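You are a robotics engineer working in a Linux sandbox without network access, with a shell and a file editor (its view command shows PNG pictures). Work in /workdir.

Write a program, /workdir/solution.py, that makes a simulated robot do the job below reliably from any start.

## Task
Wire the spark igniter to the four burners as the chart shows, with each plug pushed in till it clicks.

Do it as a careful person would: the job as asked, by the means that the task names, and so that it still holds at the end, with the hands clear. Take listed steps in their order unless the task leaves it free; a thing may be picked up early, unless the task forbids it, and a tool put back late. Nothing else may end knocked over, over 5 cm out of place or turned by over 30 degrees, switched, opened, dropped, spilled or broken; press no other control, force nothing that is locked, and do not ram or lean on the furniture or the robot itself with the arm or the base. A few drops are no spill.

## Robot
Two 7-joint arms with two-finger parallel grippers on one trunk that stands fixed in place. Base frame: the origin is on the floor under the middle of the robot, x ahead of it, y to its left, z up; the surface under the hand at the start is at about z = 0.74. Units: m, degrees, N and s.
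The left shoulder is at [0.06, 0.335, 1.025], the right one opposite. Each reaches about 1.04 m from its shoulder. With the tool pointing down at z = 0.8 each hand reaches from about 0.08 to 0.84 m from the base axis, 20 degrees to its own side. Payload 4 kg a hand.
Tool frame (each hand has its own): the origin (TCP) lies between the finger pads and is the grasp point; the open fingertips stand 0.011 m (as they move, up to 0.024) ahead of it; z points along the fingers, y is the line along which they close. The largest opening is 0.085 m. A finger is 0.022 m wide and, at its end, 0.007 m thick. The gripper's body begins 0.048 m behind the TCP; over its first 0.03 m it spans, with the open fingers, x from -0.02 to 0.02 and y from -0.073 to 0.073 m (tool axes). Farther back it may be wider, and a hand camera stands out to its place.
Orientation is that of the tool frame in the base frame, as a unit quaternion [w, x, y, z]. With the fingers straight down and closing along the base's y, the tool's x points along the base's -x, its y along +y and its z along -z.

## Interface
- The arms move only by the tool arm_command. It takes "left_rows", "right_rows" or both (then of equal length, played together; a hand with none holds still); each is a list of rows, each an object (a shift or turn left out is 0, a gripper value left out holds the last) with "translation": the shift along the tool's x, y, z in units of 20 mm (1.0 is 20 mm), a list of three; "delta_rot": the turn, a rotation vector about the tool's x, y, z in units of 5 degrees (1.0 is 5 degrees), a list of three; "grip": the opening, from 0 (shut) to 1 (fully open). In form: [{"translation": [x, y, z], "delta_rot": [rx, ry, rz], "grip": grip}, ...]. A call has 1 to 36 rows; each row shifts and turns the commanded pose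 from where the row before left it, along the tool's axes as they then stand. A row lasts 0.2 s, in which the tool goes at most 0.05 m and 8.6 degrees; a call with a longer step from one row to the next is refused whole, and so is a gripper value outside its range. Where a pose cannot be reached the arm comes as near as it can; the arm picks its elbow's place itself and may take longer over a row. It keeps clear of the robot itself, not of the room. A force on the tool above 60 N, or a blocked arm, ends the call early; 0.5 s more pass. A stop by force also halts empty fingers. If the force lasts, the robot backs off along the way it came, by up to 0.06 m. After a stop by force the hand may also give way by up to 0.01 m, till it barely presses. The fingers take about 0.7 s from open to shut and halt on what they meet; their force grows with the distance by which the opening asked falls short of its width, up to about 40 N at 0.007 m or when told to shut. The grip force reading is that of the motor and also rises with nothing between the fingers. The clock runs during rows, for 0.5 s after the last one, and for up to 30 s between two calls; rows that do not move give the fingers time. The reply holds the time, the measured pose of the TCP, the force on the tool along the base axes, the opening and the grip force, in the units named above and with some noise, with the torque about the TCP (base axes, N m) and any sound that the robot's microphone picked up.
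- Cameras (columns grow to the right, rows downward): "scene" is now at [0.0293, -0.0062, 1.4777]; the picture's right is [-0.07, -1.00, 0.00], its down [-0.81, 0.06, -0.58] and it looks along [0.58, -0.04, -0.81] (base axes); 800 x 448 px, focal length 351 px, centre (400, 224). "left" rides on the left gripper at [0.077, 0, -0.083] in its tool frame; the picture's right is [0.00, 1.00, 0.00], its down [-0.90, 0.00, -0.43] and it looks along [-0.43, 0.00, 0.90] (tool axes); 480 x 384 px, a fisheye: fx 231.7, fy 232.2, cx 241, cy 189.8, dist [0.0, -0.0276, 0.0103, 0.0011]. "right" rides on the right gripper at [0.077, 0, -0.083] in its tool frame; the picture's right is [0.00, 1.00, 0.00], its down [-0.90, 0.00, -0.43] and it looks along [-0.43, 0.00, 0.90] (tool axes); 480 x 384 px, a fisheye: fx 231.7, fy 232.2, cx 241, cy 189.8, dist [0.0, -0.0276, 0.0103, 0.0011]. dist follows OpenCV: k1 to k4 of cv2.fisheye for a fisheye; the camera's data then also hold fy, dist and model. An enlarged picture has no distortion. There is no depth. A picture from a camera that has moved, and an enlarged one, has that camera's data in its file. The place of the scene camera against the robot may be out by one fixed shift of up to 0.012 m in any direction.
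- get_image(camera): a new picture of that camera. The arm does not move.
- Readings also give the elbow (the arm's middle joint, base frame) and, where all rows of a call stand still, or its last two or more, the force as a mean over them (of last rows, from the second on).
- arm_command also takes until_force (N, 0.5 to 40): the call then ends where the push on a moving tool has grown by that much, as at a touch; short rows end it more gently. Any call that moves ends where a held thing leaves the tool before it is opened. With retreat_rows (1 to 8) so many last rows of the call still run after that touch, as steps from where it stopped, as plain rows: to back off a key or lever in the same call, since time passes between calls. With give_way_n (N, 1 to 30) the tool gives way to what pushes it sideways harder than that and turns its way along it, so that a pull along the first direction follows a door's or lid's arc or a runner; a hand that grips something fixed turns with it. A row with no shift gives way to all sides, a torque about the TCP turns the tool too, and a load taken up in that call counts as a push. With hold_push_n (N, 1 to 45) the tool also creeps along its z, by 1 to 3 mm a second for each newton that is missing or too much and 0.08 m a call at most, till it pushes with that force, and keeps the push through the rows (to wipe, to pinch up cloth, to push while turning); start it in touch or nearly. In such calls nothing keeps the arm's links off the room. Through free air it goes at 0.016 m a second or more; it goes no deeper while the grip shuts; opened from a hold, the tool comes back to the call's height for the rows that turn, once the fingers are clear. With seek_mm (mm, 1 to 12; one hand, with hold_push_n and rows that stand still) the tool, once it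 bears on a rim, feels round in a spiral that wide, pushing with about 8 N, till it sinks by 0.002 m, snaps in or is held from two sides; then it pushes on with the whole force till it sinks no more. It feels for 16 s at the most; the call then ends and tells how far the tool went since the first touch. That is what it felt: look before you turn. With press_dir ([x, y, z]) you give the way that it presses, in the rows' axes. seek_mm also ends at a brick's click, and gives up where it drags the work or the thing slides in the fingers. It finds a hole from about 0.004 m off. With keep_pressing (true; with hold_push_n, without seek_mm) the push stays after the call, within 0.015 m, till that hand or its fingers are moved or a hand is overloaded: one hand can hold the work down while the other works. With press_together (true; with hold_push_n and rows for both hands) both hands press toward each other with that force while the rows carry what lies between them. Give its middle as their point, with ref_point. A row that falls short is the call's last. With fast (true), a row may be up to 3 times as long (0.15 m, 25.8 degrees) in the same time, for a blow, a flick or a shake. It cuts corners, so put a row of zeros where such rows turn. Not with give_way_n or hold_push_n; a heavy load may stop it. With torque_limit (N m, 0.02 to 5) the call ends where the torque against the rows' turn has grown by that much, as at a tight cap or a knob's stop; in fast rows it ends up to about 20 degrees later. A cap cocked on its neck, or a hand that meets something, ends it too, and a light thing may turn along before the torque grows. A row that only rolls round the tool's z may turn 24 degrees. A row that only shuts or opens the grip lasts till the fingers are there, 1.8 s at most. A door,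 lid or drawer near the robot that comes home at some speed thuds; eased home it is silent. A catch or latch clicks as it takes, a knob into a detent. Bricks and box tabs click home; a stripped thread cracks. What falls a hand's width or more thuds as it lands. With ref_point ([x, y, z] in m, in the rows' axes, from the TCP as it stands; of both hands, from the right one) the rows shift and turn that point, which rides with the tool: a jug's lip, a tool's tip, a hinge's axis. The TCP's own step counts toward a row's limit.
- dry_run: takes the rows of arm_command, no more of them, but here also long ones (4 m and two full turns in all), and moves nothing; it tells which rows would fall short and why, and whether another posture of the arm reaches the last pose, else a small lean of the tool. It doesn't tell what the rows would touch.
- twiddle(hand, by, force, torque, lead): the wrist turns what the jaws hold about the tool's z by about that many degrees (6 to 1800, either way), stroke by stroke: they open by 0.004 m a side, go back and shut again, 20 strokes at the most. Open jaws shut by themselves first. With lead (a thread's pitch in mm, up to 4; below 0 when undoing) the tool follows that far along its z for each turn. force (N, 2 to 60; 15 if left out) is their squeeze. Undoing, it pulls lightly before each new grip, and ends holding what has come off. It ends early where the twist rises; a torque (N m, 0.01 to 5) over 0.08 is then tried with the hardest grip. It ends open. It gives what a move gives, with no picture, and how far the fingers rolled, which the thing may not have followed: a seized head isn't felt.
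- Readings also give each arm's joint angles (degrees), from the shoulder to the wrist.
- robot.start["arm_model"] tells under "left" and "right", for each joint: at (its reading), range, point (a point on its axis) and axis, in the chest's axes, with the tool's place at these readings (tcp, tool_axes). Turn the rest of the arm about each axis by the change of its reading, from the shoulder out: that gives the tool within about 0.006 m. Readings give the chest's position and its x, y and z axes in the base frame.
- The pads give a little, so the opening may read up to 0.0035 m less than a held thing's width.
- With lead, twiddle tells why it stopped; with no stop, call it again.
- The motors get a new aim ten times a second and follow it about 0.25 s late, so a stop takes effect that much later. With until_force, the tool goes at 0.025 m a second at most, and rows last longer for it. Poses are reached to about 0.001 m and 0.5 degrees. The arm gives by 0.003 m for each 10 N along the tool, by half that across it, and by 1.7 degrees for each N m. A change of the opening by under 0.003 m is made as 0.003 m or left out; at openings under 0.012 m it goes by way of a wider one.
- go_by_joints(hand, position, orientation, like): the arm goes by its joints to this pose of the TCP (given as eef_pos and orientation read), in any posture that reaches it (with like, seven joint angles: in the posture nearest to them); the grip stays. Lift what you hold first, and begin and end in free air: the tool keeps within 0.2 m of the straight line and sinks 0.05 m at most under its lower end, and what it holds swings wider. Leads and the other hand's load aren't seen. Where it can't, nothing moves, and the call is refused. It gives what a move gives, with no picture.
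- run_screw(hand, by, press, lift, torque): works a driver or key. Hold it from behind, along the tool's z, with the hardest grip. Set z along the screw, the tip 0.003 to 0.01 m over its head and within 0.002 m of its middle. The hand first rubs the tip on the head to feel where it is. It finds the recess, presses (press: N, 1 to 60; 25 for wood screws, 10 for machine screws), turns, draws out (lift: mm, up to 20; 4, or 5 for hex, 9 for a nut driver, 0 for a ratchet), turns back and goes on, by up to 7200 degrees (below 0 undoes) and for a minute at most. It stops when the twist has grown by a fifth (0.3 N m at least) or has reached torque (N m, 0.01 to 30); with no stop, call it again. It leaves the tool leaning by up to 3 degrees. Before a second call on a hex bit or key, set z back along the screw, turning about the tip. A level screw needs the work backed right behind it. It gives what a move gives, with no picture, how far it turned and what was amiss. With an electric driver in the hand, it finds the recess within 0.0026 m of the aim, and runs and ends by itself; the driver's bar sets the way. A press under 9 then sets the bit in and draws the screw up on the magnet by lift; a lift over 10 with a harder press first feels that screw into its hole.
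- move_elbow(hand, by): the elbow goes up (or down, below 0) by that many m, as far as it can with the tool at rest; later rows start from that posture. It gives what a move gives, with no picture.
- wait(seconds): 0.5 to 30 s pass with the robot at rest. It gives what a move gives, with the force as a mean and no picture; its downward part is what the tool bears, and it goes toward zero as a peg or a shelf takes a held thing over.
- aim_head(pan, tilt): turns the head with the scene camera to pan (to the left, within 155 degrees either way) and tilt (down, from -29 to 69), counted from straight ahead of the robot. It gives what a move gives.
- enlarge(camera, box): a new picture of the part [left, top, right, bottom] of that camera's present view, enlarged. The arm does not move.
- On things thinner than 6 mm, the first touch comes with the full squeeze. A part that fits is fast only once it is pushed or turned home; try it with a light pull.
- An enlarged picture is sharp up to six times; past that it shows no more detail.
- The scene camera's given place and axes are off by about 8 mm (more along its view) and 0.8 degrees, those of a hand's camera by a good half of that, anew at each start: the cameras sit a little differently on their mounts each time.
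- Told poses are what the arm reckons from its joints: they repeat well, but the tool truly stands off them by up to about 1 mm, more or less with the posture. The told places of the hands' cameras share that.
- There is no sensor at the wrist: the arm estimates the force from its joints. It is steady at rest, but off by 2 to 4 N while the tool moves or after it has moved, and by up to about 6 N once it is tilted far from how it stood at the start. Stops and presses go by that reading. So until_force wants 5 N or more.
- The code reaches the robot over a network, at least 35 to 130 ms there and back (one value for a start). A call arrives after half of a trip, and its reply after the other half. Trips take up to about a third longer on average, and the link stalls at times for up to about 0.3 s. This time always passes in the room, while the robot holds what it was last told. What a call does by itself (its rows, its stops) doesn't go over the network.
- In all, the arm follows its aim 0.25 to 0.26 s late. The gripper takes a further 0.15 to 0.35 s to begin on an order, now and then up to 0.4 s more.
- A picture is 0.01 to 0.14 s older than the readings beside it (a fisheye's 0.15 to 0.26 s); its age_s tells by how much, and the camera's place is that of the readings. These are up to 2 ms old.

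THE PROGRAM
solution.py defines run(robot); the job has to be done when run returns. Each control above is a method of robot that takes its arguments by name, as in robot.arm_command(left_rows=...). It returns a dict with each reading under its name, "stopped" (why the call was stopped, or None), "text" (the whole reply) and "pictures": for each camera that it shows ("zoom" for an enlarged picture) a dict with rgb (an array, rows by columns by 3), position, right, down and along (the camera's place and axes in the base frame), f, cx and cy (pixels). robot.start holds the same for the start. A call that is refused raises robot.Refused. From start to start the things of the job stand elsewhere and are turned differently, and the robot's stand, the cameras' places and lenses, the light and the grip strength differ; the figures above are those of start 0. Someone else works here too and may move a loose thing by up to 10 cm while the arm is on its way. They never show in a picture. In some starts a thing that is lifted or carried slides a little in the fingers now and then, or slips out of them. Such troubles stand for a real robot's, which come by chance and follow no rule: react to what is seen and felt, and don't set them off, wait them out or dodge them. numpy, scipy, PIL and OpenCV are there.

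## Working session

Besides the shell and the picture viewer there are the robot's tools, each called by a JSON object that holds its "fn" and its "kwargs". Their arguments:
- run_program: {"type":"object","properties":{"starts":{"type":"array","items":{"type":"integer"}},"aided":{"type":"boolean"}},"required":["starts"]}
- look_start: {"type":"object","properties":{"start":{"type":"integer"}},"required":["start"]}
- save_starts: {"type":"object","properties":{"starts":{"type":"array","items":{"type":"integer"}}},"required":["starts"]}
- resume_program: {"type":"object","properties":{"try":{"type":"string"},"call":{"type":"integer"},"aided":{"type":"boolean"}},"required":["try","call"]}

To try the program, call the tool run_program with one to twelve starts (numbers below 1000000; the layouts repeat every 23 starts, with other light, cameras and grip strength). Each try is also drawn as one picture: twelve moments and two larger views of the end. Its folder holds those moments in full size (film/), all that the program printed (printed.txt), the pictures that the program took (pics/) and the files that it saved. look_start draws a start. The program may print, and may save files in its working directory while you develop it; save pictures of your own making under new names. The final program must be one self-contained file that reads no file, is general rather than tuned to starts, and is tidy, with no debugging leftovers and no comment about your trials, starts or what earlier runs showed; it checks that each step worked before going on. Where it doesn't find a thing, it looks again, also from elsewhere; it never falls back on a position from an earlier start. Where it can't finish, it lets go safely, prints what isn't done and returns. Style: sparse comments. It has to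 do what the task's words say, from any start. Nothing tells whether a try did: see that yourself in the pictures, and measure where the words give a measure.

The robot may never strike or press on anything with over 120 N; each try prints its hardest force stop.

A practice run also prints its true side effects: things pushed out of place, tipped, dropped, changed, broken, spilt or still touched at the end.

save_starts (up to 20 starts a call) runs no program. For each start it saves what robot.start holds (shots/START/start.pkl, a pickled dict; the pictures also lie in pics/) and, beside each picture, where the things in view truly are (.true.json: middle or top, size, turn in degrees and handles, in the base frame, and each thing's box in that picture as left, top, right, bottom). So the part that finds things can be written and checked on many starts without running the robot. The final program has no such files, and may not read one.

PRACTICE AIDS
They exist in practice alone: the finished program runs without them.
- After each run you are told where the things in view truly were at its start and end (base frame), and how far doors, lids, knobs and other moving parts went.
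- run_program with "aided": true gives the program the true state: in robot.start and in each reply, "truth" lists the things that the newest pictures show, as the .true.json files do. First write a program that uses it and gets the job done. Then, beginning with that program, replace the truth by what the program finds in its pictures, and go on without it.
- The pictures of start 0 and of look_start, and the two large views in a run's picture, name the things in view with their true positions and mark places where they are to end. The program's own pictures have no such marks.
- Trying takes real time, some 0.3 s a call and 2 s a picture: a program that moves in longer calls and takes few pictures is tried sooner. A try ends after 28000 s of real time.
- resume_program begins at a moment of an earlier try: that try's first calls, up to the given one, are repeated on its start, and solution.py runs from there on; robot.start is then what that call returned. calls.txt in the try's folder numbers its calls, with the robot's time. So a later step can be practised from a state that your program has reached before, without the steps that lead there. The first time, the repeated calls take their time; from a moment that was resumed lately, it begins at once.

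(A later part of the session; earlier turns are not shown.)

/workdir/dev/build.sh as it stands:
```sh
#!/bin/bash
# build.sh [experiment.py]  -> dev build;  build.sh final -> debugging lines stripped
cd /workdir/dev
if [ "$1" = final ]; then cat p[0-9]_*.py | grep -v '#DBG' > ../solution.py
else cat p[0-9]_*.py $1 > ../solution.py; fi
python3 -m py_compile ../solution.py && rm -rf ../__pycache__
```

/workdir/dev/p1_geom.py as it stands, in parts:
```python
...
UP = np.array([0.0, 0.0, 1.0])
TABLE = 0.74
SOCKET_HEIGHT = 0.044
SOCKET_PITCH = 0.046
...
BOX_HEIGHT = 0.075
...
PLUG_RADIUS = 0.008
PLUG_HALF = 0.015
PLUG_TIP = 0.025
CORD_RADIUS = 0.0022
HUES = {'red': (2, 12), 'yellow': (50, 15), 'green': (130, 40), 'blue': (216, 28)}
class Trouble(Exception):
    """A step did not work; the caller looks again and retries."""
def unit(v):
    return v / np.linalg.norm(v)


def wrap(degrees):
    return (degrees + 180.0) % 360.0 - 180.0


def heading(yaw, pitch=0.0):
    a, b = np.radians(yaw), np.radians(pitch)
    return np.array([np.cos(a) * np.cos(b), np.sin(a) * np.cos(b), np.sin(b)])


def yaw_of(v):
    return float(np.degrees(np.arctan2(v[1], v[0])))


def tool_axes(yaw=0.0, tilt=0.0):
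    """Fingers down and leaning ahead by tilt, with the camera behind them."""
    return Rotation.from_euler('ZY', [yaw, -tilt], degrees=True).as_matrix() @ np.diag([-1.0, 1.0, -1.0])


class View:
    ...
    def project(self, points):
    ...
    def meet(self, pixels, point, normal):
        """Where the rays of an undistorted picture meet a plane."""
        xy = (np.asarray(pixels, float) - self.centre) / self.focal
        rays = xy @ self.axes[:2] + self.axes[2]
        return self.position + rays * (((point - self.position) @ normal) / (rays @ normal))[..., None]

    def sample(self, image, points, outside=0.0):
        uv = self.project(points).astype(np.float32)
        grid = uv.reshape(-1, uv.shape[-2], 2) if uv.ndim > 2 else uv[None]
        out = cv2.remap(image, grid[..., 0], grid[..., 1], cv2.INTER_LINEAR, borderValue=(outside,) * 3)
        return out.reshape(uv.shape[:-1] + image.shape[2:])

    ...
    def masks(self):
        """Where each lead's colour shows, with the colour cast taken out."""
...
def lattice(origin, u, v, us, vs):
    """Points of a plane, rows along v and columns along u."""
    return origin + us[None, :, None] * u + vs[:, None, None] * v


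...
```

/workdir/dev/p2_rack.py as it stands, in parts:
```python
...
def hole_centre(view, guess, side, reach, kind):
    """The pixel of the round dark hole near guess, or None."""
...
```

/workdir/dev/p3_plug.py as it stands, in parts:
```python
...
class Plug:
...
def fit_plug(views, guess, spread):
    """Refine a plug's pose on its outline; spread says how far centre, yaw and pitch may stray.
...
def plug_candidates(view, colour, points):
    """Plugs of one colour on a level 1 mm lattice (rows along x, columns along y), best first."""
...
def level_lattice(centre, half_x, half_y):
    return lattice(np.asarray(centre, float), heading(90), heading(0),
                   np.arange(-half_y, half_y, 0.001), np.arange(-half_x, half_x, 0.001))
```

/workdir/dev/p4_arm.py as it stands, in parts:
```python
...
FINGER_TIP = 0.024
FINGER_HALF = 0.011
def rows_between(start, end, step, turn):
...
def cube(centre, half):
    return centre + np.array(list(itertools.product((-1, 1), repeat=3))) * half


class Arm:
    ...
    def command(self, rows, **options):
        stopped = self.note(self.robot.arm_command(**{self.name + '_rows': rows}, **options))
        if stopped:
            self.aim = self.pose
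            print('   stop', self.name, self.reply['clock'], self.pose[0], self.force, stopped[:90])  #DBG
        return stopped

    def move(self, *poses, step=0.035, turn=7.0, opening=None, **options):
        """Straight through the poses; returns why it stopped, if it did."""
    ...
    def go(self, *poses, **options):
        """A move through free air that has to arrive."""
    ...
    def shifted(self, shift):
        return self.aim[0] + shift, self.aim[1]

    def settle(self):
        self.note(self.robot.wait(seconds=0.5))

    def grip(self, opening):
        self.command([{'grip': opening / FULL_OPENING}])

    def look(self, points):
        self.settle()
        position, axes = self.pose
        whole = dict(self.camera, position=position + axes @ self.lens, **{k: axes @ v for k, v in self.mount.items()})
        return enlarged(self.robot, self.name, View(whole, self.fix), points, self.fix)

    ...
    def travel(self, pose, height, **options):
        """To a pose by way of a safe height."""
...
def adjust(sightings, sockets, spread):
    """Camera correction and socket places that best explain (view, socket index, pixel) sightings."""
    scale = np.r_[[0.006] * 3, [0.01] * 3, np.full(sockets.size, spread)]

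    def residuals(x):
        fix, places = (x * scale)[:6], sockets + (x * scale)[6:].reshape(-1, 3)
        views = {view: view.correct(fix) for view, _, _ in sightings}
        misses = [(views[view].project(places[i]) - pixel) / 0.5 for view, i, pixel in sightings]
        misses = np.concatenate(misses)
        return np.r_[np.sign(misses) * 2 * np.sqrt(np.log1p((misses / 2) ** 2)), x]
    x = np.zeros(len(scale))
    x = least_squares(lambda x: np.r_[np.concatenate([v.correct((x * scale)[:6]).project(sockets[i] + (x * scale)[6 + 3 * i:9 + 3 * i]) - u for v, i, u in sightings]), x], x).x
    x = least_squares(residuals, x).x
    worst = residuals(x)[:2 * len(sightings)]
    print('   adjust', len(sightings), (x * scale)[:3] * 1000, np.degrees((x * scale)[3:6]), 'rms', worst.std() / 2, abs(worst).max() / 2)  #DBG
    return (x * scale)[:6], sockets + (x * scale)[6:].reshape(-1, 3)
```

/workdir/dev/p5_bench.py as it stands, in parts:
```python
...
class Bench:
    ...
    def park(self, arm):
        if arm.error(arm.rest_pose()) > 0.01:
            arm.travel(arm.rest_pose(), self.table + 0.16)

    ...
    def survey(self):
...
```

{"fn": "run_program", "kwargs": {"starts": [8], "aided": true}}

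```text
start 8: the program ran to its end; ended at 74 s after 125 calls; force stops 0; side effects: none; picture: runs/009_start8/film.png
truly, at the start (base frame, m): red ignition lead middle [0.462, 0.093, 0.745]; red plug middle [0.595, 0.026, 0.748], turned -89.0 degrees; red plug middle [0.581, 0.162, 0.748], turned -92.0 degrees; yellow ignition lead middle [0.497, -0.115, 0.743]; yellow plug middle [0.616, -0.032, 0.748], turned -84.0 degrees; yellow plug middle [0.631, -0.171, 0.748], turned -84.0 degrees; blue ignition lead middle [0.481, 0.243, 0.744]; blue plug middle [0.623, 0.26, 0.748], turned -58.0 degrees; blue plug middle [0.546, 0.375, 0.748], turned -54.0 degrees; green ignition lead middle [0.595, -0.336, 0.743]; green plug middle [0.713, -0.251, 0.748], turned -83.0 degrees; green plug middle [0.73, -0.39, 0.748], turned -83.0 degrees
truly, at the end (base frame, m): red ignition lead middle [0.462, 0.093, 0.745]; red plug middle [0.595, 0.026, 0.748], turned -89.0 degrees; red plug middle [0.581, 0.162, 0.748], turned -92.0 degrees; yellow ignition lead middle [0.497, -0.115, 0.743]; yellow plug middle [0.616, -0.032, 0.748], turned -84.0 degrees; yellow plug middle [0.631, -0.171, 0.748], turned -84.0 degrees; blue ignition lead middle [0.481, 0.243, 0.744]; blue plug middle [0.623, 0.26, 0.748], turned -58.0 degrees; blue plug middle [0.546, 0.375, 0.748], turned -54.0 degrees; green ignition lead middle [0.595, -0.336, 0.743]; green plug middle [0.713, -0.251, 0.748], turned -83.0 degrees; green plug middle [0.73, -0.39, 0.748], turned -83.0 degrees
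0.6993  0.185   0.7857  0.6993  0.185   0.7857]
 [ 0.6999 -0.1853  0.7852  0.6999 -0.1853  0.7852]
 [ 0.6997 -0.3054  0.7853  0.6997 -0.3054  0.7853]] {'red': (0, 5), 'yellow': (1, 6), 'blue': (2, 4), 'green': (3, 7)}
left 0.62 0.3 [(-170, 216), (-130, 202), (-90, 181), (-60, 169), (-40, 21), (40, 21), (60, 21), (90, 21), (130, 21), (170, 21)]
{'stopped': None, 'text': 'left hand would fall short: row 15, 16, 17, 18, 19, 20, 21, 22, 23, 24, 25 (row 15: joint 7 at its end (1 is at the shoulder); short by 0.0 m and 11.0 degrees; another posture of the arm reaches the last pose)', 'left hand would fall short': 'row 15, 16, 17, 18, 19, 20, 21, 22, 23, 24, 25 (row 15: joint 7 at its end (1 is at the shoulder); short by 0.0 m and 11.0 degrees; another posture of the arm reaches the last pose)', 'pictures': {}}
{'stopped': None, 'text': 'left hand would fall short: row 14, 15, 16 (row 14: joint 7 at its end (1 is at the shoulder); short by 0.0 m and 5.0 degrees; another posture of the arm reaches the last pose)', 'left hand would fall short': 'row 14, 15, 16 (row 14: joint 7 at its end (1 is at the shoulder); short by 0.0 m and 5.0 degrees; another posture of the arm reaches the last pose)', 'pictures': {}}
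{'stopped': None, 'text': 'every row is in reach', 'every row is in reach': '', 'pictures': {}}
left 0.62 0.0 [(-170, 209), (-130, 193), (-90, 176), (-60, 21), (-40, 21), (40, 21), (60, 21), (90, 21), (130, 21), (170, 21)]
left 0.42 0.2 [(-170, 206), (-130, 184), (-90, 170), (-60, 21), (-40, 21), (40, 21), (60, 21), (90, 21), (130, 21), (170, 21)]
left 0.42 -0.05 [(-170, 196), (-130, 180), (-90, 21), (-60, 21), (-40, 21), (40, 21), (60, 21), (90, 21), (130, 21), (170, 21)]
right 0.62 0.3 [(-170, 21), (-130, 21), (-90, 21), (-60, 21), (-40, 21), (40, 21), (60, 170), (90, 182), (130, 201), (170, 217)]
{'stopped': None, 'text': 'every row is in reach', 'every row is in reach': '', 'pictures': {}}
{'stopped': None, 'text': 'every row is in reach', 'every row is in reach': '', 'pictures': {}}
{'stopped': None, 'text': 'every row is in reach', 'every row is in reach': '', 'pictures': {}}
right 0.62 0.0 [(-170, 21), (-130, 21), (-90, 21), (-60, 21), (-40, 21), (40, 21), (60, 21), (90, 177), (130, 194), (170, 210)]
right 0.42 0.2 [(-170, 21), (-130, 21), (-90, 21), (-60, 21), (-40, 21), (40, 21), (60, 21), (90, 172), (130, 185), (170, 207)]
right 0.42 -0.05 [(-170, 21), (-130, 21), (-90, 21), (-60, 21), (-40, 21), (40, 21), (60, 21), (90, 21), (130, 181), (170, 197)]
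```

```bash
cd /workdir/runs; cat 009*/printed.txt | cut -c1-700
```

```text
   adjust 4 [ 0.0251 -0.4229 -0.0354] [-0.015  -0.0007 -0.002 ] rms 0.00023765903913254278 0.0004802005272495861
   adjust 7 [ 1.2982 -0.3479 -0.0647] [-0.0807 -0.065   0.4129] rms 0.023594705584359436 0.07066808305780846
   adjust 11 [ 1.0863 -1.1752 -1.9239] [-0.0451 -0.0027  0.4263] rms 0.018439876279356088 0.06974282243759684
   adjust 16 [ 1.6056 -1.029  -1.5879] [-0.0553  0.1194  0.4393] rms 0.03223333867126398 0.0758805700092349
   adjust 21 [ 1.3991 -0.8899 -1.8461] [-0.0353  0.0479  0.4634] rms 0.11853571667452482 0.29981705095508593
   adjust 25 [ 1.5115 -0.8405 -1.8524] [-0.0294 -0.0262  0.5157] rms 0.13440230595164843 0.2639718988996754
   counts [6 5 4 3 3 4 0 0]
   adjust 4 [ 0.0591  0.1362 -0.113 ] [ 0.0043 -0.0023 -0.0009] rms 0.00040700587277042375 0.0007995820767932338
   adjust 7 [ 0.0371  0.1    -0.8949] [ 0.0369 -0.0279  0.2576] rms 0.01371686051810027 0.0410373361936877
   adjust 11 [ 4.5514  1.9802 -3.3912] [ 0.2321 -0.2409  0.2189] rms 0.03640375744002105 0.08427153003722634
   adjust 16 [ 4.6182  1.9647 -3.9274] [ 0.1968 -0.1754  0.2274] rms 0.0755311390486602 0.17290822651163917
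   adjust 21 [ 4.1241  3.7501 -4.9484] [ 0.1508 -0.1826  0.2114] rms 0.09848262735011701 0.21199021628785908
   adjust 25 [ 4.155   3.8601 -4.9282] [ 0.1097 -0.1829  0.2363] rms 0.09632869884775827 0.241921249134971
   counts [3 4 5 6 0 0 4 3]
   adjust 8 [0.2002 6.4399 2.3159] [ 1.019  -0.7747  0.3831] rms 0.0782264963046688 0.1868213152294405
sockets 0.03729832863439242 0.7413678821204892 
 [[ 0.6992  0.0691  0.7858  0.7002  0.0687  0.7847]
 [ 0.6991  0.0231  0.7858  0.7005  0.0227  0.7845]
 [ 0.6993 -0.0229  0.7857  0.7002 -0.0234  0.7848]
 [ 0.6993 -0.0689  0.7858  0.7    -0.0695  0.785 ]
 [ 0.6995  0.3052  0.7857  0.6995  0.3052  0.7857]
 [ 0.6993  0.185   0.7857  0.6993  0.185   0.7857]
 [ 0.6999 -0.1853  0.7852  0.6999 -0.1853  0.7852]
 [ 0.6997 -0.3054  0.7853  0.6997 -0.3054  0.7853]] {'red': (0, 5), 'yellow': (1, 6), 'blue': (2, 4), 'green': (3, 7)}
left 0.62 0.3 [(-170, 216), (-130, 202), (-90, 181), (-60, 169), (-40, 21), (40, 21), (60, 21), (90, 21), (130, 21), (170, 21)]
{'stopped': None, 'text': 'left hand would fall short: row 15, 16, 17, 18, 19, 20, 21, 22, 23, 24, 25 (row 15: joint 7 at its end (1 is at the shoulder); short by 0.0 m and 11.0 degrees; another posture of the arm reaches the last pose)', 'left hand would fall short': 'row 15, 16, 17, 18, 19, 20, 21, 22, 23, 24, 25 (row 15: joint 7 at its end (1 is at the shoulder); short by 0.0 m and 11.0 degrees; another posture of the arm reaches the last pose)', 'pictures': {}}
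{'stopped': None, 'text': 'left hand would fall short: row 14, 15, 16 (row 14: joint 7 at its end (1 is at the shoulder); short by 0.0 m and 5.0 degrees; another posture of the arm reaches the last pose)', 'left hand would fall short': 'row 14, 15, 16 (row 14: joint 7 at its end (1 is at the shoulder); short by 0.0 m and 5.0 degrees; another posture of the arm reaches the last pose)', 'pictures': {}}
{'stopped': None, 'text': 'every row is in reach', 'every row is in reach': '', 'pictures': {}}
left 0.62 0.0 [(-170, 209), (-130, 193), (-90, 176), (-60, 21), (-40, 21), (40, 21), (60, 21), (90, 21), (130, 21), (170, 21)]
left 0.42 0.2 [(-170, 206), (-130, 184), (-90, 170), (-60, 21), (-40, 21), (40, 21), (60, 21), (90, 21), (130, 21), (170, 21)]
left 0.42 -0.05 [(-170, 196), (-130, 180), (-90, 21), (-60, 21), (-40, 21), (40, 21), (60, 21), (90, 21), (130, 21), (170, 21)]
right 0.62 0.3 [(-170, 21), (-130, 21), (-90, 21), (-60, 21), (-40, 21), (40, 21), (60, 170), (90, 182), (130, 201), (170, 217)]
{'stopped': None, 'text': 'every row is in reach', 'every row is in reach': '', 'pictures': {}}
{'stopped': None, 'text': 'every row is in reach', 'every row is in reach': '', 'pictures': {}}
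{'stopped': None, 'text': 'every row is in reach', 'every row is in reach': '', 'pictures': {}}
right 0.62 0.0 [(-170, 21), (-130, 21), (-90, 21), (-60, 21), (-40, 21), (40, 21), (60, 21), (90, 177), (130, 194), (170, 210)]
right 0.42 0.2 [(-170, 21), (-130, 21), (-90, 21), (-60, 21), (-40, 21), (40, 21), (60, 21), (90, 172), (130, 185), (170, 207)]
right 0.42 -0.05 [(-170, 21), (-130, 21), (-90, 21), (-60, 21), (-40, 21), (40, 21), (60, 21), (90, 21), (130, 181), (170, 197)]
```

```bash
cd /workdir/dev; sed -i 's/^SOCKET_HEIGHT = 0.044/SOCKET_HEIGHT = 0.045/' p1_geom.py
cat >> p1_geom.py <<'EOF'
np.set_printoptions(precision=4, suppress=True, linewidth=200); _say = print; _log = []  #DBG
def print(*a):  #DBG
    with open('log.txt', 'a') as f: _say(*a, file=f)  #DBG
EOF
cat > p6_job.py <<'EOF'
# ---------------------------------------------------------------- the job

OPENING = 0.027
GRIP_BEHIND = 0.003
STAND_OFF = 0.03


def hand_points(pose, width):
    """Points on the outside of the gripper and its camera."""
    half = width / 2
    slices = [(FINGER_TIP, FINGER_HALF, half + 0.007), (0.005, FINGER_HALF, half + 0.009), (-0.012, 0.014, half + 0.018),
              (-0.03, 0.02, half + 0.036), (-0.048, 0.02, 0.068), (-0.065, 0.02, 0.072), (-0.08, 0.04, 0.05)]
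    points = [(x, y, z) for z, dx, dy in slices for x in (-dx, 0, dx) for y in np.linspace(-dy, dy, 9)]
    return pose[0] + np.vstack([points, cube(np.array([0.077, 0, -0.083]), 0.02)]) @ pose[1].T


def covered(view, points, colours=HUES):
    """The share of the points behind or on which a lead shows."""
    mask = np.any([view.masks[colour] for colour in colours], axis=0).astype(np.float32)
    return float(view.sample(mask, points.reshape(-1, 3)).mean())


def strip(centre, yaw, along, across):
    return lattice(centre, heading(yaw), heading(yaw + 90), np.arange(*along, 0.001), np.arange(*across, 0.001))


def crowding(view, centre, yaw, colour, radius):
    """How much other cord lies where the fingers would close on a thing of this radius."""
    outer = OPENING / 2 + 0.008
    sides = [strip(centre, yaw + turn, (-0.013, 0.0135), (radius + 0.003, outer)) for turn in (0, 180)]
    middle = strip(centre, yaw, (-0.013, 0.0135), (-radius - 0.003, radius + 0.003))
    return covered(view, np.array(sides)) + covered(view, middle, set(HUES) - {colour})


def trace_cord(view, plug, height, length=0.2):
    """Points and headings (toward the plug) along the cord, 5 mm apart."""
    own = cv2.GaussianBlur(view.masks[plug.colour].astype(np.float32), (0, 0), 1.5)
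    other = np.any([m for colour, m in view.masks.items() if colour != plug.colour], axis=0).astype(np.float32)
    image = np.maximum(own, 0.35 * other)
    point = view.meet(view.project(plug.centre - 0.026 * plug.axis), height * UP, UP)
    yaw, turns, path = plug.yaw, np.arange(-30, 31, 2.0), []
    for _ in range(int(length / 0.005)):
        ways = np.array([heading(yaw + turn) for turn in turns])
        score = view.sample(image, point - ways[:, None] * np.arange(0.004, 0.022, 0.002)[:, None]).mean(1)
        if score.max() < 0.3:
            break
        best = np.argmax(score - 0.002 * abs(turns))
        point, yaw = point - 0.005 * ways[best], wrap(yaw + turns[best])
        path.append((point, yaw))
    return path


class Job(Bench):
    def __init__(self, robot):
        super().__init__(robot)
        self.tries = dict.fromkeys(HUES, 0)

    def seat(self, socket, arm=None):
        places = self.sockets if arm is None else arm.sockets
        return places[socket] - PLUG_HALF * self.normal

    def open_sockets(self, colour):
        free = [socket for socket in self.wiring[colour] if socket not in self.seated]
        return sorted(free, key=lambda socket: -self.sockets[socket] @ self.side)

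    def blocked(self, points, margin=0.002, but=None):
        """Whether any point lies in a box or in a plug that is already in."""
        depth, height = self.depth(points), points[:, 2] - self.table
        boxes = [(self.sockets[:4].mean(0), 0.1, BOX_HEIGHT), (self.sockets[:4].mean(0), 0.122, 0.008)]
        boxes += [(socket, 0.046, BOX_HEIGHT + np.where(depth > 0.008, 0.028, 0)) for socket in self.sockets[4:]]
        for middle, half, top in boxes:
            if np.any((depth > -margin) & (abs((points - middle) @ self.side) < half + margin) & (height < top + margin)):
                return True
        for socket in set(self.seated) - {but}:
            beside = abs((points - self.sockets[socket]) @ self.side) < PLUG_RADIUS + margin
            if np.any(beside & (depth > -0.045) & (depth < 0) & (height < SOCKET_HEIGHT + PLUG_RADIUS + margin)):
                return True
        return False

    def can_reach(self, arm, *poses):
        if min(arm.slack(*pose) for pose in poses) < 0.008:
            return False
        rows = [row for a, b in zip((arm.aim,) + poses, poses) for row in rows_between(a, b, 0.15, 20)]
        return 'short' not in self.robot.dry_run(**{arm.name + '_rows': rows[:36]})['text']

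    def loose_plugs(self, view, colour, points):
        seats = [self.seat(socket) for socket, c in self.seated.items() if c == colour]
        seats = [view.meet(view.project(seat), points[0, 0], UP) for seat in seats]
        return [plug for plug in plug_candidates(view, colour, points)
                if all(np.linalg.norm(plug.centre - seat) > 0.014 for seat in seats)]

    # ------------------------------------------------------------ choosing

    def overview(self):
        middle = self.sockets.mean(0) - 0.15 * self.normal
        middle[2] = self.table + PLUG_RADIUS
        view = self.look(cube(middle, [0.19, 0.55, 0]))
        for socket, colour in list(self.seated.items()):
            if covered(view, strip(self.seat(socket), self.yaw, (-0.01, 0.01), (-0.004, 0.004)), [colour]) < 0.3:
                print(f'the {colour} plug has come out again')
                del self.seated[socket]
        points = level_lattice(middle, 0.2, 0.62)
        plugs = {colour: self.loose_plugs(view, colour, points)[:len(self.open_sockets(colour))] for colour in HUES}
        return view, plugs

    def grasp_pose(self, plug, tilt):
        axes = tool_axes(plug.yaw, tilt)
        lowest = FINGER_TIP * np.cos(np.radians(tilt)) + FINGER_HALF * np.sin(np.radians(tilt))
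        height = max(plug.centre[2] - PLUG_RADIUS, self.table) + 0.0012 + lowest
        point = plug.centre - GRIP_BEHIND * plug.axis
        return point - axes[:, 2] * (height - point[2]) / -axes[2, 2], axes

    def lean(self, arm, plug, socket):
        """The least tilt at which the arm reaches both plug and socket, and the reach then left."""
        seated = Plug(plug.colour, self.seat(socket) + 0.02 * self.normal, self.yaw)
        for tilt in (15, 20, 25, 30):
            slack = min(arm.slack(*self.grasp_pose(p, tilt)) for p in (plug, seated))
            if slack > 0.02:
                break
        return tilt, slack

    def awkward(self, view, plug):
        return (self.blocked(hand_points(self.grasp_pose(plug, 15), OPENING))
                or crowding(view, plug.centre - GRIP_BEHIND * plug.axis, plug.yaw, plug.colour, PLUG_RADIUS) > 0.02)

    def choose(self, view, plugs):
        options = []
        for colour, loose in plugs.items():
            sockets = self.open_sockets(colour)
            loose = sorted(loose, key=lambda plug: -plug.centre @ self.side)
            if len(loose) < len(sockets):
                pairs = [(plug, min(sockets, key=lambda s: np.linalg.norm(self.seat(s) - plug.centre))) for plug in loose]
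            else:
                pairs = zip(loose, sockets)
            for plug, socket in pairs:
                arm = max(self.arms, key=lambda a: min(self.lean(a, plug, socket)[1], 0.02)
                          + 0.01 * a.sign * np.tanh(4 * (plug.centre + self.seat(socket)) @ self.side))
                cost = np.linalg.norm(self.seat(socket) - plug.centre) + 0.5 * self.awkward(view, plug)
                cost += 0.3 * len(sockets) + 0.15 * self.tries[colour]
                options.append((cost, arm, plug, socket))
        return min(options, key=lambda option: option[0])[1:] if options else None

    # ------------------------------------------------------------ picking up

    def view_from_above(self, arm, point):
        position = point + 0.045 * self.normal
        position -= max(self.depth(position) - 0.03, 0) * self.normal
        position[2] = self.table + 0.14
        axes = tool_axes(self.yaw, 0)
        while arm.slack(position, axes) < 0.025:
            position[:2] += 0.005 * unit(arm.shoulder[:2] - position[:2])
        arm.travel((position, axes), position[2], opening=0.06)
        return arm.look(cube(point - 0.03 * self.normal, [0.1, 0.1, 0]))

    def inspect(self, arm, plug):
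        view = self.view_from_above(arm, plug.centre)
        near = self.loose_plugs(view, plug.colour, level_lattice(plug.centre, 0.12, 0.12))
        if not near:
            raise Trouble(f'the {plug.colour} plug is not where it was')
        guess = min(near, key=lambda p: np.linalg.norm(p.centre - plug.centre))
        if np.linalg.norm(guess.centre - plug.centre) > 0.04:
            raise Trouble(f'the {plug.colour} plug is not where it was')
        found = fit_plug([view], guess, (0.01, 0.01, 0.003, 15, 4))
        self.check('top', found)  #DBG
        return view, found

    def lower(self, arm, pose):
        """Down to a grasp, no further than a touch allows."""
        for _ in range(3):
            if not arm.move(pose, until_force=7):
                return
            if arm.pose[0][2] - pose[0][2] < 0.004:
                arm.move(arm.shifted(0.0012 * UP))
                return
        raise Trouble('something is in the way of the fingers')

    def pick(self, arm, plug, top, tilt):
        position, axes = self.grasp_pose(plug, tilt)
        arm.travel((position + 0.05 * UP, axes), self.table + 0.14, opening=OPENING)
        view = arm.look(cube(plug.centre, [0.032, 0.032, 0.005]))
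        if covered(view, strip(plug.centre, plug.yaw, (-0.01, 0.01), (-0.004, 0.004)), [plug.colour]) < 0.5:
            raise Trouble(f'the {plug.colour} plug has moved')
        plug = fit_plug([top, view], plug, (0.005, 0.005, 0.004, 8, 6))
        self.check('near', plug)  #DBG
        if plug.score < 0.6:
            raise Trouble(f'the {plug.colour} plug has moved')
        position, axes = self.grasp_pose(plug, tilt)
        arm.move((position + 0.04 * UP, axes))
        self.lower(arm, (position, axes))
        arm.grip(0.0)
        position, axes = arm.pose
        print('   gripped', arm.width, position[2] - self.table, arm.force)  #DBG
        if abs(arm.width - 2 * PLUG_RADIUS) > 0.0025:
            raise Trouble(f'the fingers did not close on the {plug.colour} plug alone')
        return axes.T @ (plug.centre - position) * [1, 0, 1], unit(axes.T @ plug.axis * [1, 0, 1])

    # ------------------------------------------------------------ plugging in

    def holding_pose(self, held, centre, yaw):
        """The tool pose that puts the held plug level at centre."""
        offset, axis = held
        axes = tool_axes(yaw + np.degrees(np.arcsin(-axis[1])), np.degrees(np.arctan2(-axis[2], -axis[0])))
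        return centre - axes @ offset, axes

    def still_held(self, arm):
        if abs(arm.width - 2 * PLUG_RADIUS) > 0.003:
            raise Trouble('the plug slipped out of the fingers')

    def carry(self, arm, held, socket):
        start = arm.pose[0] + arm.pose[1] @ held[0]
        height = self.table + 0.075
        rise = (height - start[2]) * UP - max(self.depth(start) + 0.06, 0) * self.normal
        centre = self.seat(socket, arm) - (STAND_OFF + PLUG_TIP - PLUG_HALF) * self.normal
        above = np.r_[centre[:2], height]
        for poses in ([arm.shifted(0.015 * UP), arm.shifted(rise)],
                      [self.holding_pose(held, above, self.yaw), self.holding_pose(held, centre, self.yaw)]):
            arm.go(*poses, until_force=12)
            self.still_held(arm)

    def measure(self, arm, held, colour, socket):
        """The plug's place in the fingers and the socket's place, from one picture."""
        position, axes = arm.aim
        centre = position + axes @ held[0]
        view = arm.look(np.vstack([cube(centre, [0.022, 0.015, 0.012]), cube(arm.sockets[socket], 0.012)]))
        self.still_held(arm)
        position, axes = arm.pose
        axis = axes @ held[1]
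        guess = Plug(colour, position + axes @ held[0], yaw_of(axis), np.degrees(np.arcsin(axis[2])))
        plug = fit_plug([view], guess, (0.001, 0.001, 0.0007, 2, 1.5))
        self.check('held', plug, guess)  #DBG
        if plug.score < 0.75 or np.linalg.norm(plug.centre - guess.centre) > 0.002:
            starts = [Plug(colour, guess.centre + t * axis, guess.yaw, guess.pitch + p)
                      for t in (-0.007, 0, 0.007) for p in (-15, 0, 15)]
            plug = max((fit_plug([view], s, (0.006, 0.001, 0.004, 2, 12)) for s in starts), key=lambda p: p.score)
            self.check('slid', plug, guess)  #DBG
        held = axes.T @ (plug.centre - position), axes.T @ plug.axis
        tilt = np.degrees(np.arctan2(-held[1][2], -held[1][0]))
        crossing = held[0] - held[1] * held[0][0] / held[1][0]
        ahead = (held[0] - crossing) @ held[1]
        if plug.score < 0.6 or not (2 < tilt < 40 and -0.004 < ahead < 0.011 and crossing[2] < 0.0225):
            raise Trouble('the plug does not sit well in the fingers')
        hole = arm.sockets[socket]
        pixel = hole_centre(view, hole, self.side, 0.004, 'either')
        if pixel is not None:
            hole = view.meet(pixel, hole, self.normal)
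        print('   hole', pixel is not None, (hole - arm.sockets[socket]) * 1000, 'tilt %.1f ahead %.4f depth %.4f' % (tilt, ahead, crossing[2]))  #DBG
        return held, hole

    def tip_depth(self, arm, held, hole):
        position, axes = arm.pose
        return (position + axes @ (held[0] + PLUG_TIP * held[1]) - hole) @ self.normal

    def insert(self, arm, held, colour, socket):
        for attempt in range(3):
            held, hole = self.measure(arm, held, colour, socket)
            ready = self.holding_pose(held, hole - (PLUG_TIP + 0.006) * self.normal, self.yaw)
            arm.go(ready, step=0.012)
            arm.settle()
            arm.move(arm.shifted(ready[0] - arm.pose[0]))
            self.still_held(arm)
            if self.push(arm, held, hole):
                return
            arm.go(self.holding_pose(held, hole - (PLUG_TIP + STAND_OFF) * self.normal, self.yaw), step=0.012)
        raise Trouble(f'the {colour} plug did not click')

    def clicked(self, since):
        return any('snap' in sound or 'click' in sound for sound in self.sounds[since:])

    def push(self, arm, held, hole):
        since, rest = len(self.sounds), arm.force
        arm.move(arm.shifted(0.03 * self.normal), step=0.01, until_force=14)
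        print('   touch', self.tip_depth(arm, held, hole), arm.force)  #DBG
        if not self.clicked(since) and self.tip_depth(arm, held, hole) < 0.0025:
            arm.command([{'translation': [0, 0, 0]}] * 3, hold_push_n=16, seek_mm=5, press_dir=(arm.aim[1].T @ self.normal).tolist())
            print('   sought', self.tip_depth(arm, held, hole), arm.force, arm.reply.get('the left tool went since the first touch'), arm.reply.get('the right tool went since the first touch'))  #DBG
        for _ in range(24):
            load = arm.force - rest
            along = -load @ self.normal
            print('     push %.4f' % self.tip_depth(arm, held, hole), load)  #DBG
            if self.clicked(since) or along > 50 or self.tip_depth(arm, held, hole) > 0.017:
                break
            sideways = load + along * self.normal
            arm.move(arm.shifted(0.003 * self.normal + 0.0002 * sideways))
        self.relax(arm)
        return self.clicked(since)

    def relax(self, arm):
        arm.move(arm.pose)

    def let_go(self, arm):
        arm.grip(OPENING)
        arm.move(arm.shifted(0.045 * UP), step=0.015)

    def connect(self, arm, plug, socket):
        top, plug = self.inspect(arm, plug)
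        tilt, slack = self.lean(arm, plug, socket)
        position, axes = self.grasp_pose(plug, tilt)
        if self.awkward(top, plug) or slack < 0.008 or not self.can_reach(arm, (position, axes)):
            self.clear(arm, plug, socket, top)
            return
        held = self.pick(arm, plug, top, tilt)
        self.carry(arm, held, socket)
        self.insert(arm, held, plug.colour, socket)
        self.seated[socket] = plug.colour
        self.tries[plug.colour] = 0
        self.let_go(arm)

    # ------------------------------------------------------------ moving a plug that cannot be taken as it lies

    def clear(self, arm, plug, socket, top):
        print(f'moving the {plug.colour} plug to a free place')
        level = self.table + CORD_RADIUS
        holds = [(plug.centre, plug.yaw, PLUG_RADIUS)]
        holds += [(point, yaw, CORD_RADIUS) for point, yaw in trace_cord(top, plug, level + 0.002)[2:]]
        options = []
        for i, (point, yaw, radius) in enumerate(holds):
            crowd = crowding(top, point, yaw, plug.colour, radius)
            for flip in (0, 180):
                pose = (np.r_[point[:2], self.table + FINGER_TIP + 0.0007], tool_axes(yaw + flip, 0))
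                if not self.blocked(hand_points(pose, OPENING)):
                    cost = 40 * max(crowd - 0.01, 0) + 0.05 * i + abs(wrap(yaw + flip - self.yaw)) / 200
                    options.append((cost, pose, radius))
        for _, pose, radius in sorted(options, key=lambda option: option[0])[:12]:
            for goal in self.free_places(arm, plug, socket, top, pose)[:3]:
                if self.can_reach(arm, pose, goal):
                    return self.shift(arm, pose, goal, radius)
        raise Trouble(f'no way to take the {plug.colour} lead')

    def free_places(self, arm, plug, socket, top, pose):
        """Tool poses that would leave the plug in the open, best first."""
        half = 0.2
        points = level_lattice(plug.centre, half, half)
        others = np.any([m for colour, m in top.masks.items() if colour != plug.colour], axis=0).astype(np.float32)
        taken = top.sample(others, points, np.nan)
        wide = np.any([m for colour, m in self.wide.masks.items() if colour != plug.colour], axis=0).astype(np.float32)
        taken = np.where(np.isnan(taken), self.wide.sample(wide, points), taken) > 0.5
        room = cv2.distanceTransform((~taken).astype(np.uint8), cv2.DIST_L2, 5) / 1000
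        anchors = [self.seat(s) for s, colour in self.seated.items() if colour == plug.colour]
        askew = wrap(self.yaw - plug.yaw)
        places = []
        for distance, way, share in itertools.product((0.0, 0.03, 0.05, 0.07, 0.1, 0.13), range(0, 360, 20), (0, 0.5, 1)):
            turn = Rotation.from_euler('z', share * askew, degrees=True).as_matrix()
            centre, yaw = plug.centre + distance * heading(way), plug.yaw + share * askew
            goal = (centre + turn @ (pose[0] - plug.centre), turn @ pose[1])
            if not -0.24 < self.depth(centre) < -0.065 or any(np.linalg.norm(centre - a) > 0.3 for a in anchors):
                continue
            if distance == 0 and (way or abs(share * askew) < 20) or self.blocked(hand_points(goal, OPENING), 0.008):
                continue
            line = centre + np.outer(np.linspace(-0.02, 0.02, 5), heading(yaw)) - plug.centre
            cells = np.rint((line[:, :2] + half) * 1000).astype(int)
            cost = -min(room[cells[:, 0], cells[:, 1]].min(), 0.04) * 40 + 4 * distance + (abs(askew) * (1 - share) / 50) ** 2
            cost += 1.5 * np.linalg.norm(centre - self.seat(socket)) + 0.2 * share
            if self.depth(plug.centre) > -0.02:
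                cost += 1 + heading(way) @ plug.axis
            places.append((cost, goal))
        return [goal for _, goal in sorted(places, key=lambda place: place[0])]

    def shift(self, arm, pose, goal, radius):
        print('   shift', pose[0], yaw_of(-pose[1][:, 0]), '->', goal[0], yaw_of(-goal[1][:, 0]), radius)  #DBG
        arm.travel((pose[0] + 0.04 * UP, pose[1]), self.table + 0.14, opening=OPENING)
        self.lower(arm, pose)
        arm.grip(0.0)
        print('   gripped', arm.width, arm.pose[0][2] - self.table, arm.force)  #DBG
        if arm.width < 0.001:
            raise Trouble('the fingers closed on nothing')
        lift = 0.008 * UP
        arm.go(arm.shifted(lift), (goal[0] + lift, goal[1]), until_force=12)
        arm.move((goal[0] + 0.002 * UP, goal[1]), until_force=7)
        self.let_go(arm)

    def recover(self, arm):
        """Lay down what the hand holds and get clear."""
        arm.aim = arm.pose
        if 0.001 < arm.width < OPENING - 0.004:
            position, axes = arm.pose
            back = -max(self.depth(position) + 0.075, 0) * self.normal
            if position[2] > self.table + 0.035:
                arm.move(arm.shifted(back), until_force=12)
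                down = np.r_[arm.aim[0][:2], self.table + 0.029]
                arm.move((down, axes), until_force=7)
        self.let_go(arm)

    def wire(self):
        for _ in range(40):
            self.wide, plugs = self.overview()
            if len(self.seated) == 8:
                return
            choice = self.choose(self.wide, plugs)
            if choice is None:
                raise Trouble('no loose plug in view')
            arm, plug, socket = choice
            print('step', arm.reply['clock'], arm.name, plug.colour, plug.centre, round(plug.yaw), '->', socket)  #DBG
            self.tries[plug.colour] += 1
            try:
                self.connect(arm, plug, socket)
            except Trouble as trouble:
                print('trying again:', trouble)
                self.recover(arm)
            self.park(arm)

    def check(self, tag, plug, guess=None):  #DBG
        things = [t for t in (getattr(self.robot, 'last_truth', None) or []) if t['name'] == plug.colour + ' plug']  #DBG
        text = '   %s %s yaw %.1f pitch %.1f score %.2f' % (tag, plug.centre, plug.yaw, plug.pitch, plug.score)  #DBG
        if guess: text += ' from guess %s %.1f' % (((plug.centre - guess.centre) * 1000).round(1), plug.pitch - guess.pitch)  #DBG
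        if things:  #DBG
            t = min(things, key=lambda t: np.linalg.norm(plug.centre - t['centre']))  #DBG
            text += ' ERR %s yaw %.0f tilt %s' % (((plug.centre - t['centre']) * 1000).round(1), wrap(plug.yaw - t['yaw'] - 90), t.get('tilt'))  #DBG
        print(text, 'pic', self.robot.count)  #DBG


class Spy:  #DBG
    def __init__(s, r): s.r = r; s.start = r.start; s.Refused = r.Refused; s.last_truth = None; s.count = 0  #DBG
    def __getattr__(s, n):  #DBG
        def call(**k):  #DBG
            rep = getattr(s.r, n)(**k); s.count += 1  #DBG
            if n == 'enlarge':  #DBG
                t = rep.get('truth'); s.last_truth = t['things'] if isinstance(t, dict) else t  #DBG
                import pickle; pickle.dump((k['camera'], rep['pictures']['zoom'], s.last_truth, {a.name: (a.fix, a.pose) for a in s.job.arms}, s.job.scene_fix), open('z%03d.pkl' % s.count, 'wb'))  #DBG
            return rep  #DBG
        return call  #DBG
def run(robot):
    robot = Spy(robot)  #DBG
    job = Job(robot)
    robot.job = job  #DBG
    try:
        job.survey()
        job.wire()
    except Trouble as trouble:
        print('not done:', trouble)
    print('seated', job.seated)  #DBG
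    _say('seated', len(job.seated))  #DBG
EOF
sed -i "s/        print('   adjust'/        if len(sightings) in (8, 25, 26, 24, 23, 22): print('   adjust'/; s/^    print('   adjust'/    if len(sightings) > 21: print('   adjust'/" p4_arm.py; ./build.sh
```

```text
(no output)
```

{"fn": "run_program", "kwargs": {"starts": [1], "aided": true}}

```text
start 1: the program ran to its end; ended at 1325 s after 867 calls; force stops 0; side effects: none; picture: runs/010_start1/film.png
truly, at the start (base frame, m): red ignition lead middle [0.424, 0.087, 0.743]; red plug middle [0.51, -0.03, 0.748], turned -115.0 degrees; red plug middle [0.569, 0.097, 0.748], turned -115.0 degrees; yellow ignition lead middle [0.403, -0.188, 0.743]; yellow plug middle [0.499, -0.079, 0.748], turned -70.0 degrees; yellow plug middle [0.546, -0.211, 0.748], turned -70.0 degrees; blue ignition lead middle [0.461, 0.318, 0.743]; blue plug middle [0.534, 0.192, 0.748], turned -121.0 degrees; blue plug middle [0.606, 0.311, 0.748], turned -121.0 degrees; green ignition lead middle [0.474, -0.36, 0.743]; green plug middle [0.58, -0.261, 0.748], turned -76.0 degrees; green plug middle [0.615, -0.397, 0.748], turned -76.0 degrees
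truly, at the end (base frame, m): red ignition lead middle [0.422, 0.095, 0.743]; red plug middle [0.51, -0.031, 0.748], turned -115.0 degrees; red plug middle [0.573, 0.136, 0.748], turned -100.0 degrees; yellow ignition lead middle [0.448, -0.114, 0.747]; yellow plug middle [0.567, -0.026, 0.751], turned -90.0 degrees; yellow plug middle [0.573, -0.232, 0.748], turned -114.0 degrees; blue ignition lead middle [0.427, 0.247, 0.743]; blue plug middle [0.532, 0.188, 0.748], turned -88.0 degrees; blue plug middle [0.57, 0.256, 0.748], turned -106.0 degrees; green ignition lead middle [0.447, -0.308, 0.743]; green plug middle [0.58, -0.261, 0.748], turned -97.0 degrees; green plug middle [0.569, -0.356, 0.748], turned -82.0 degrees
seated 0
```

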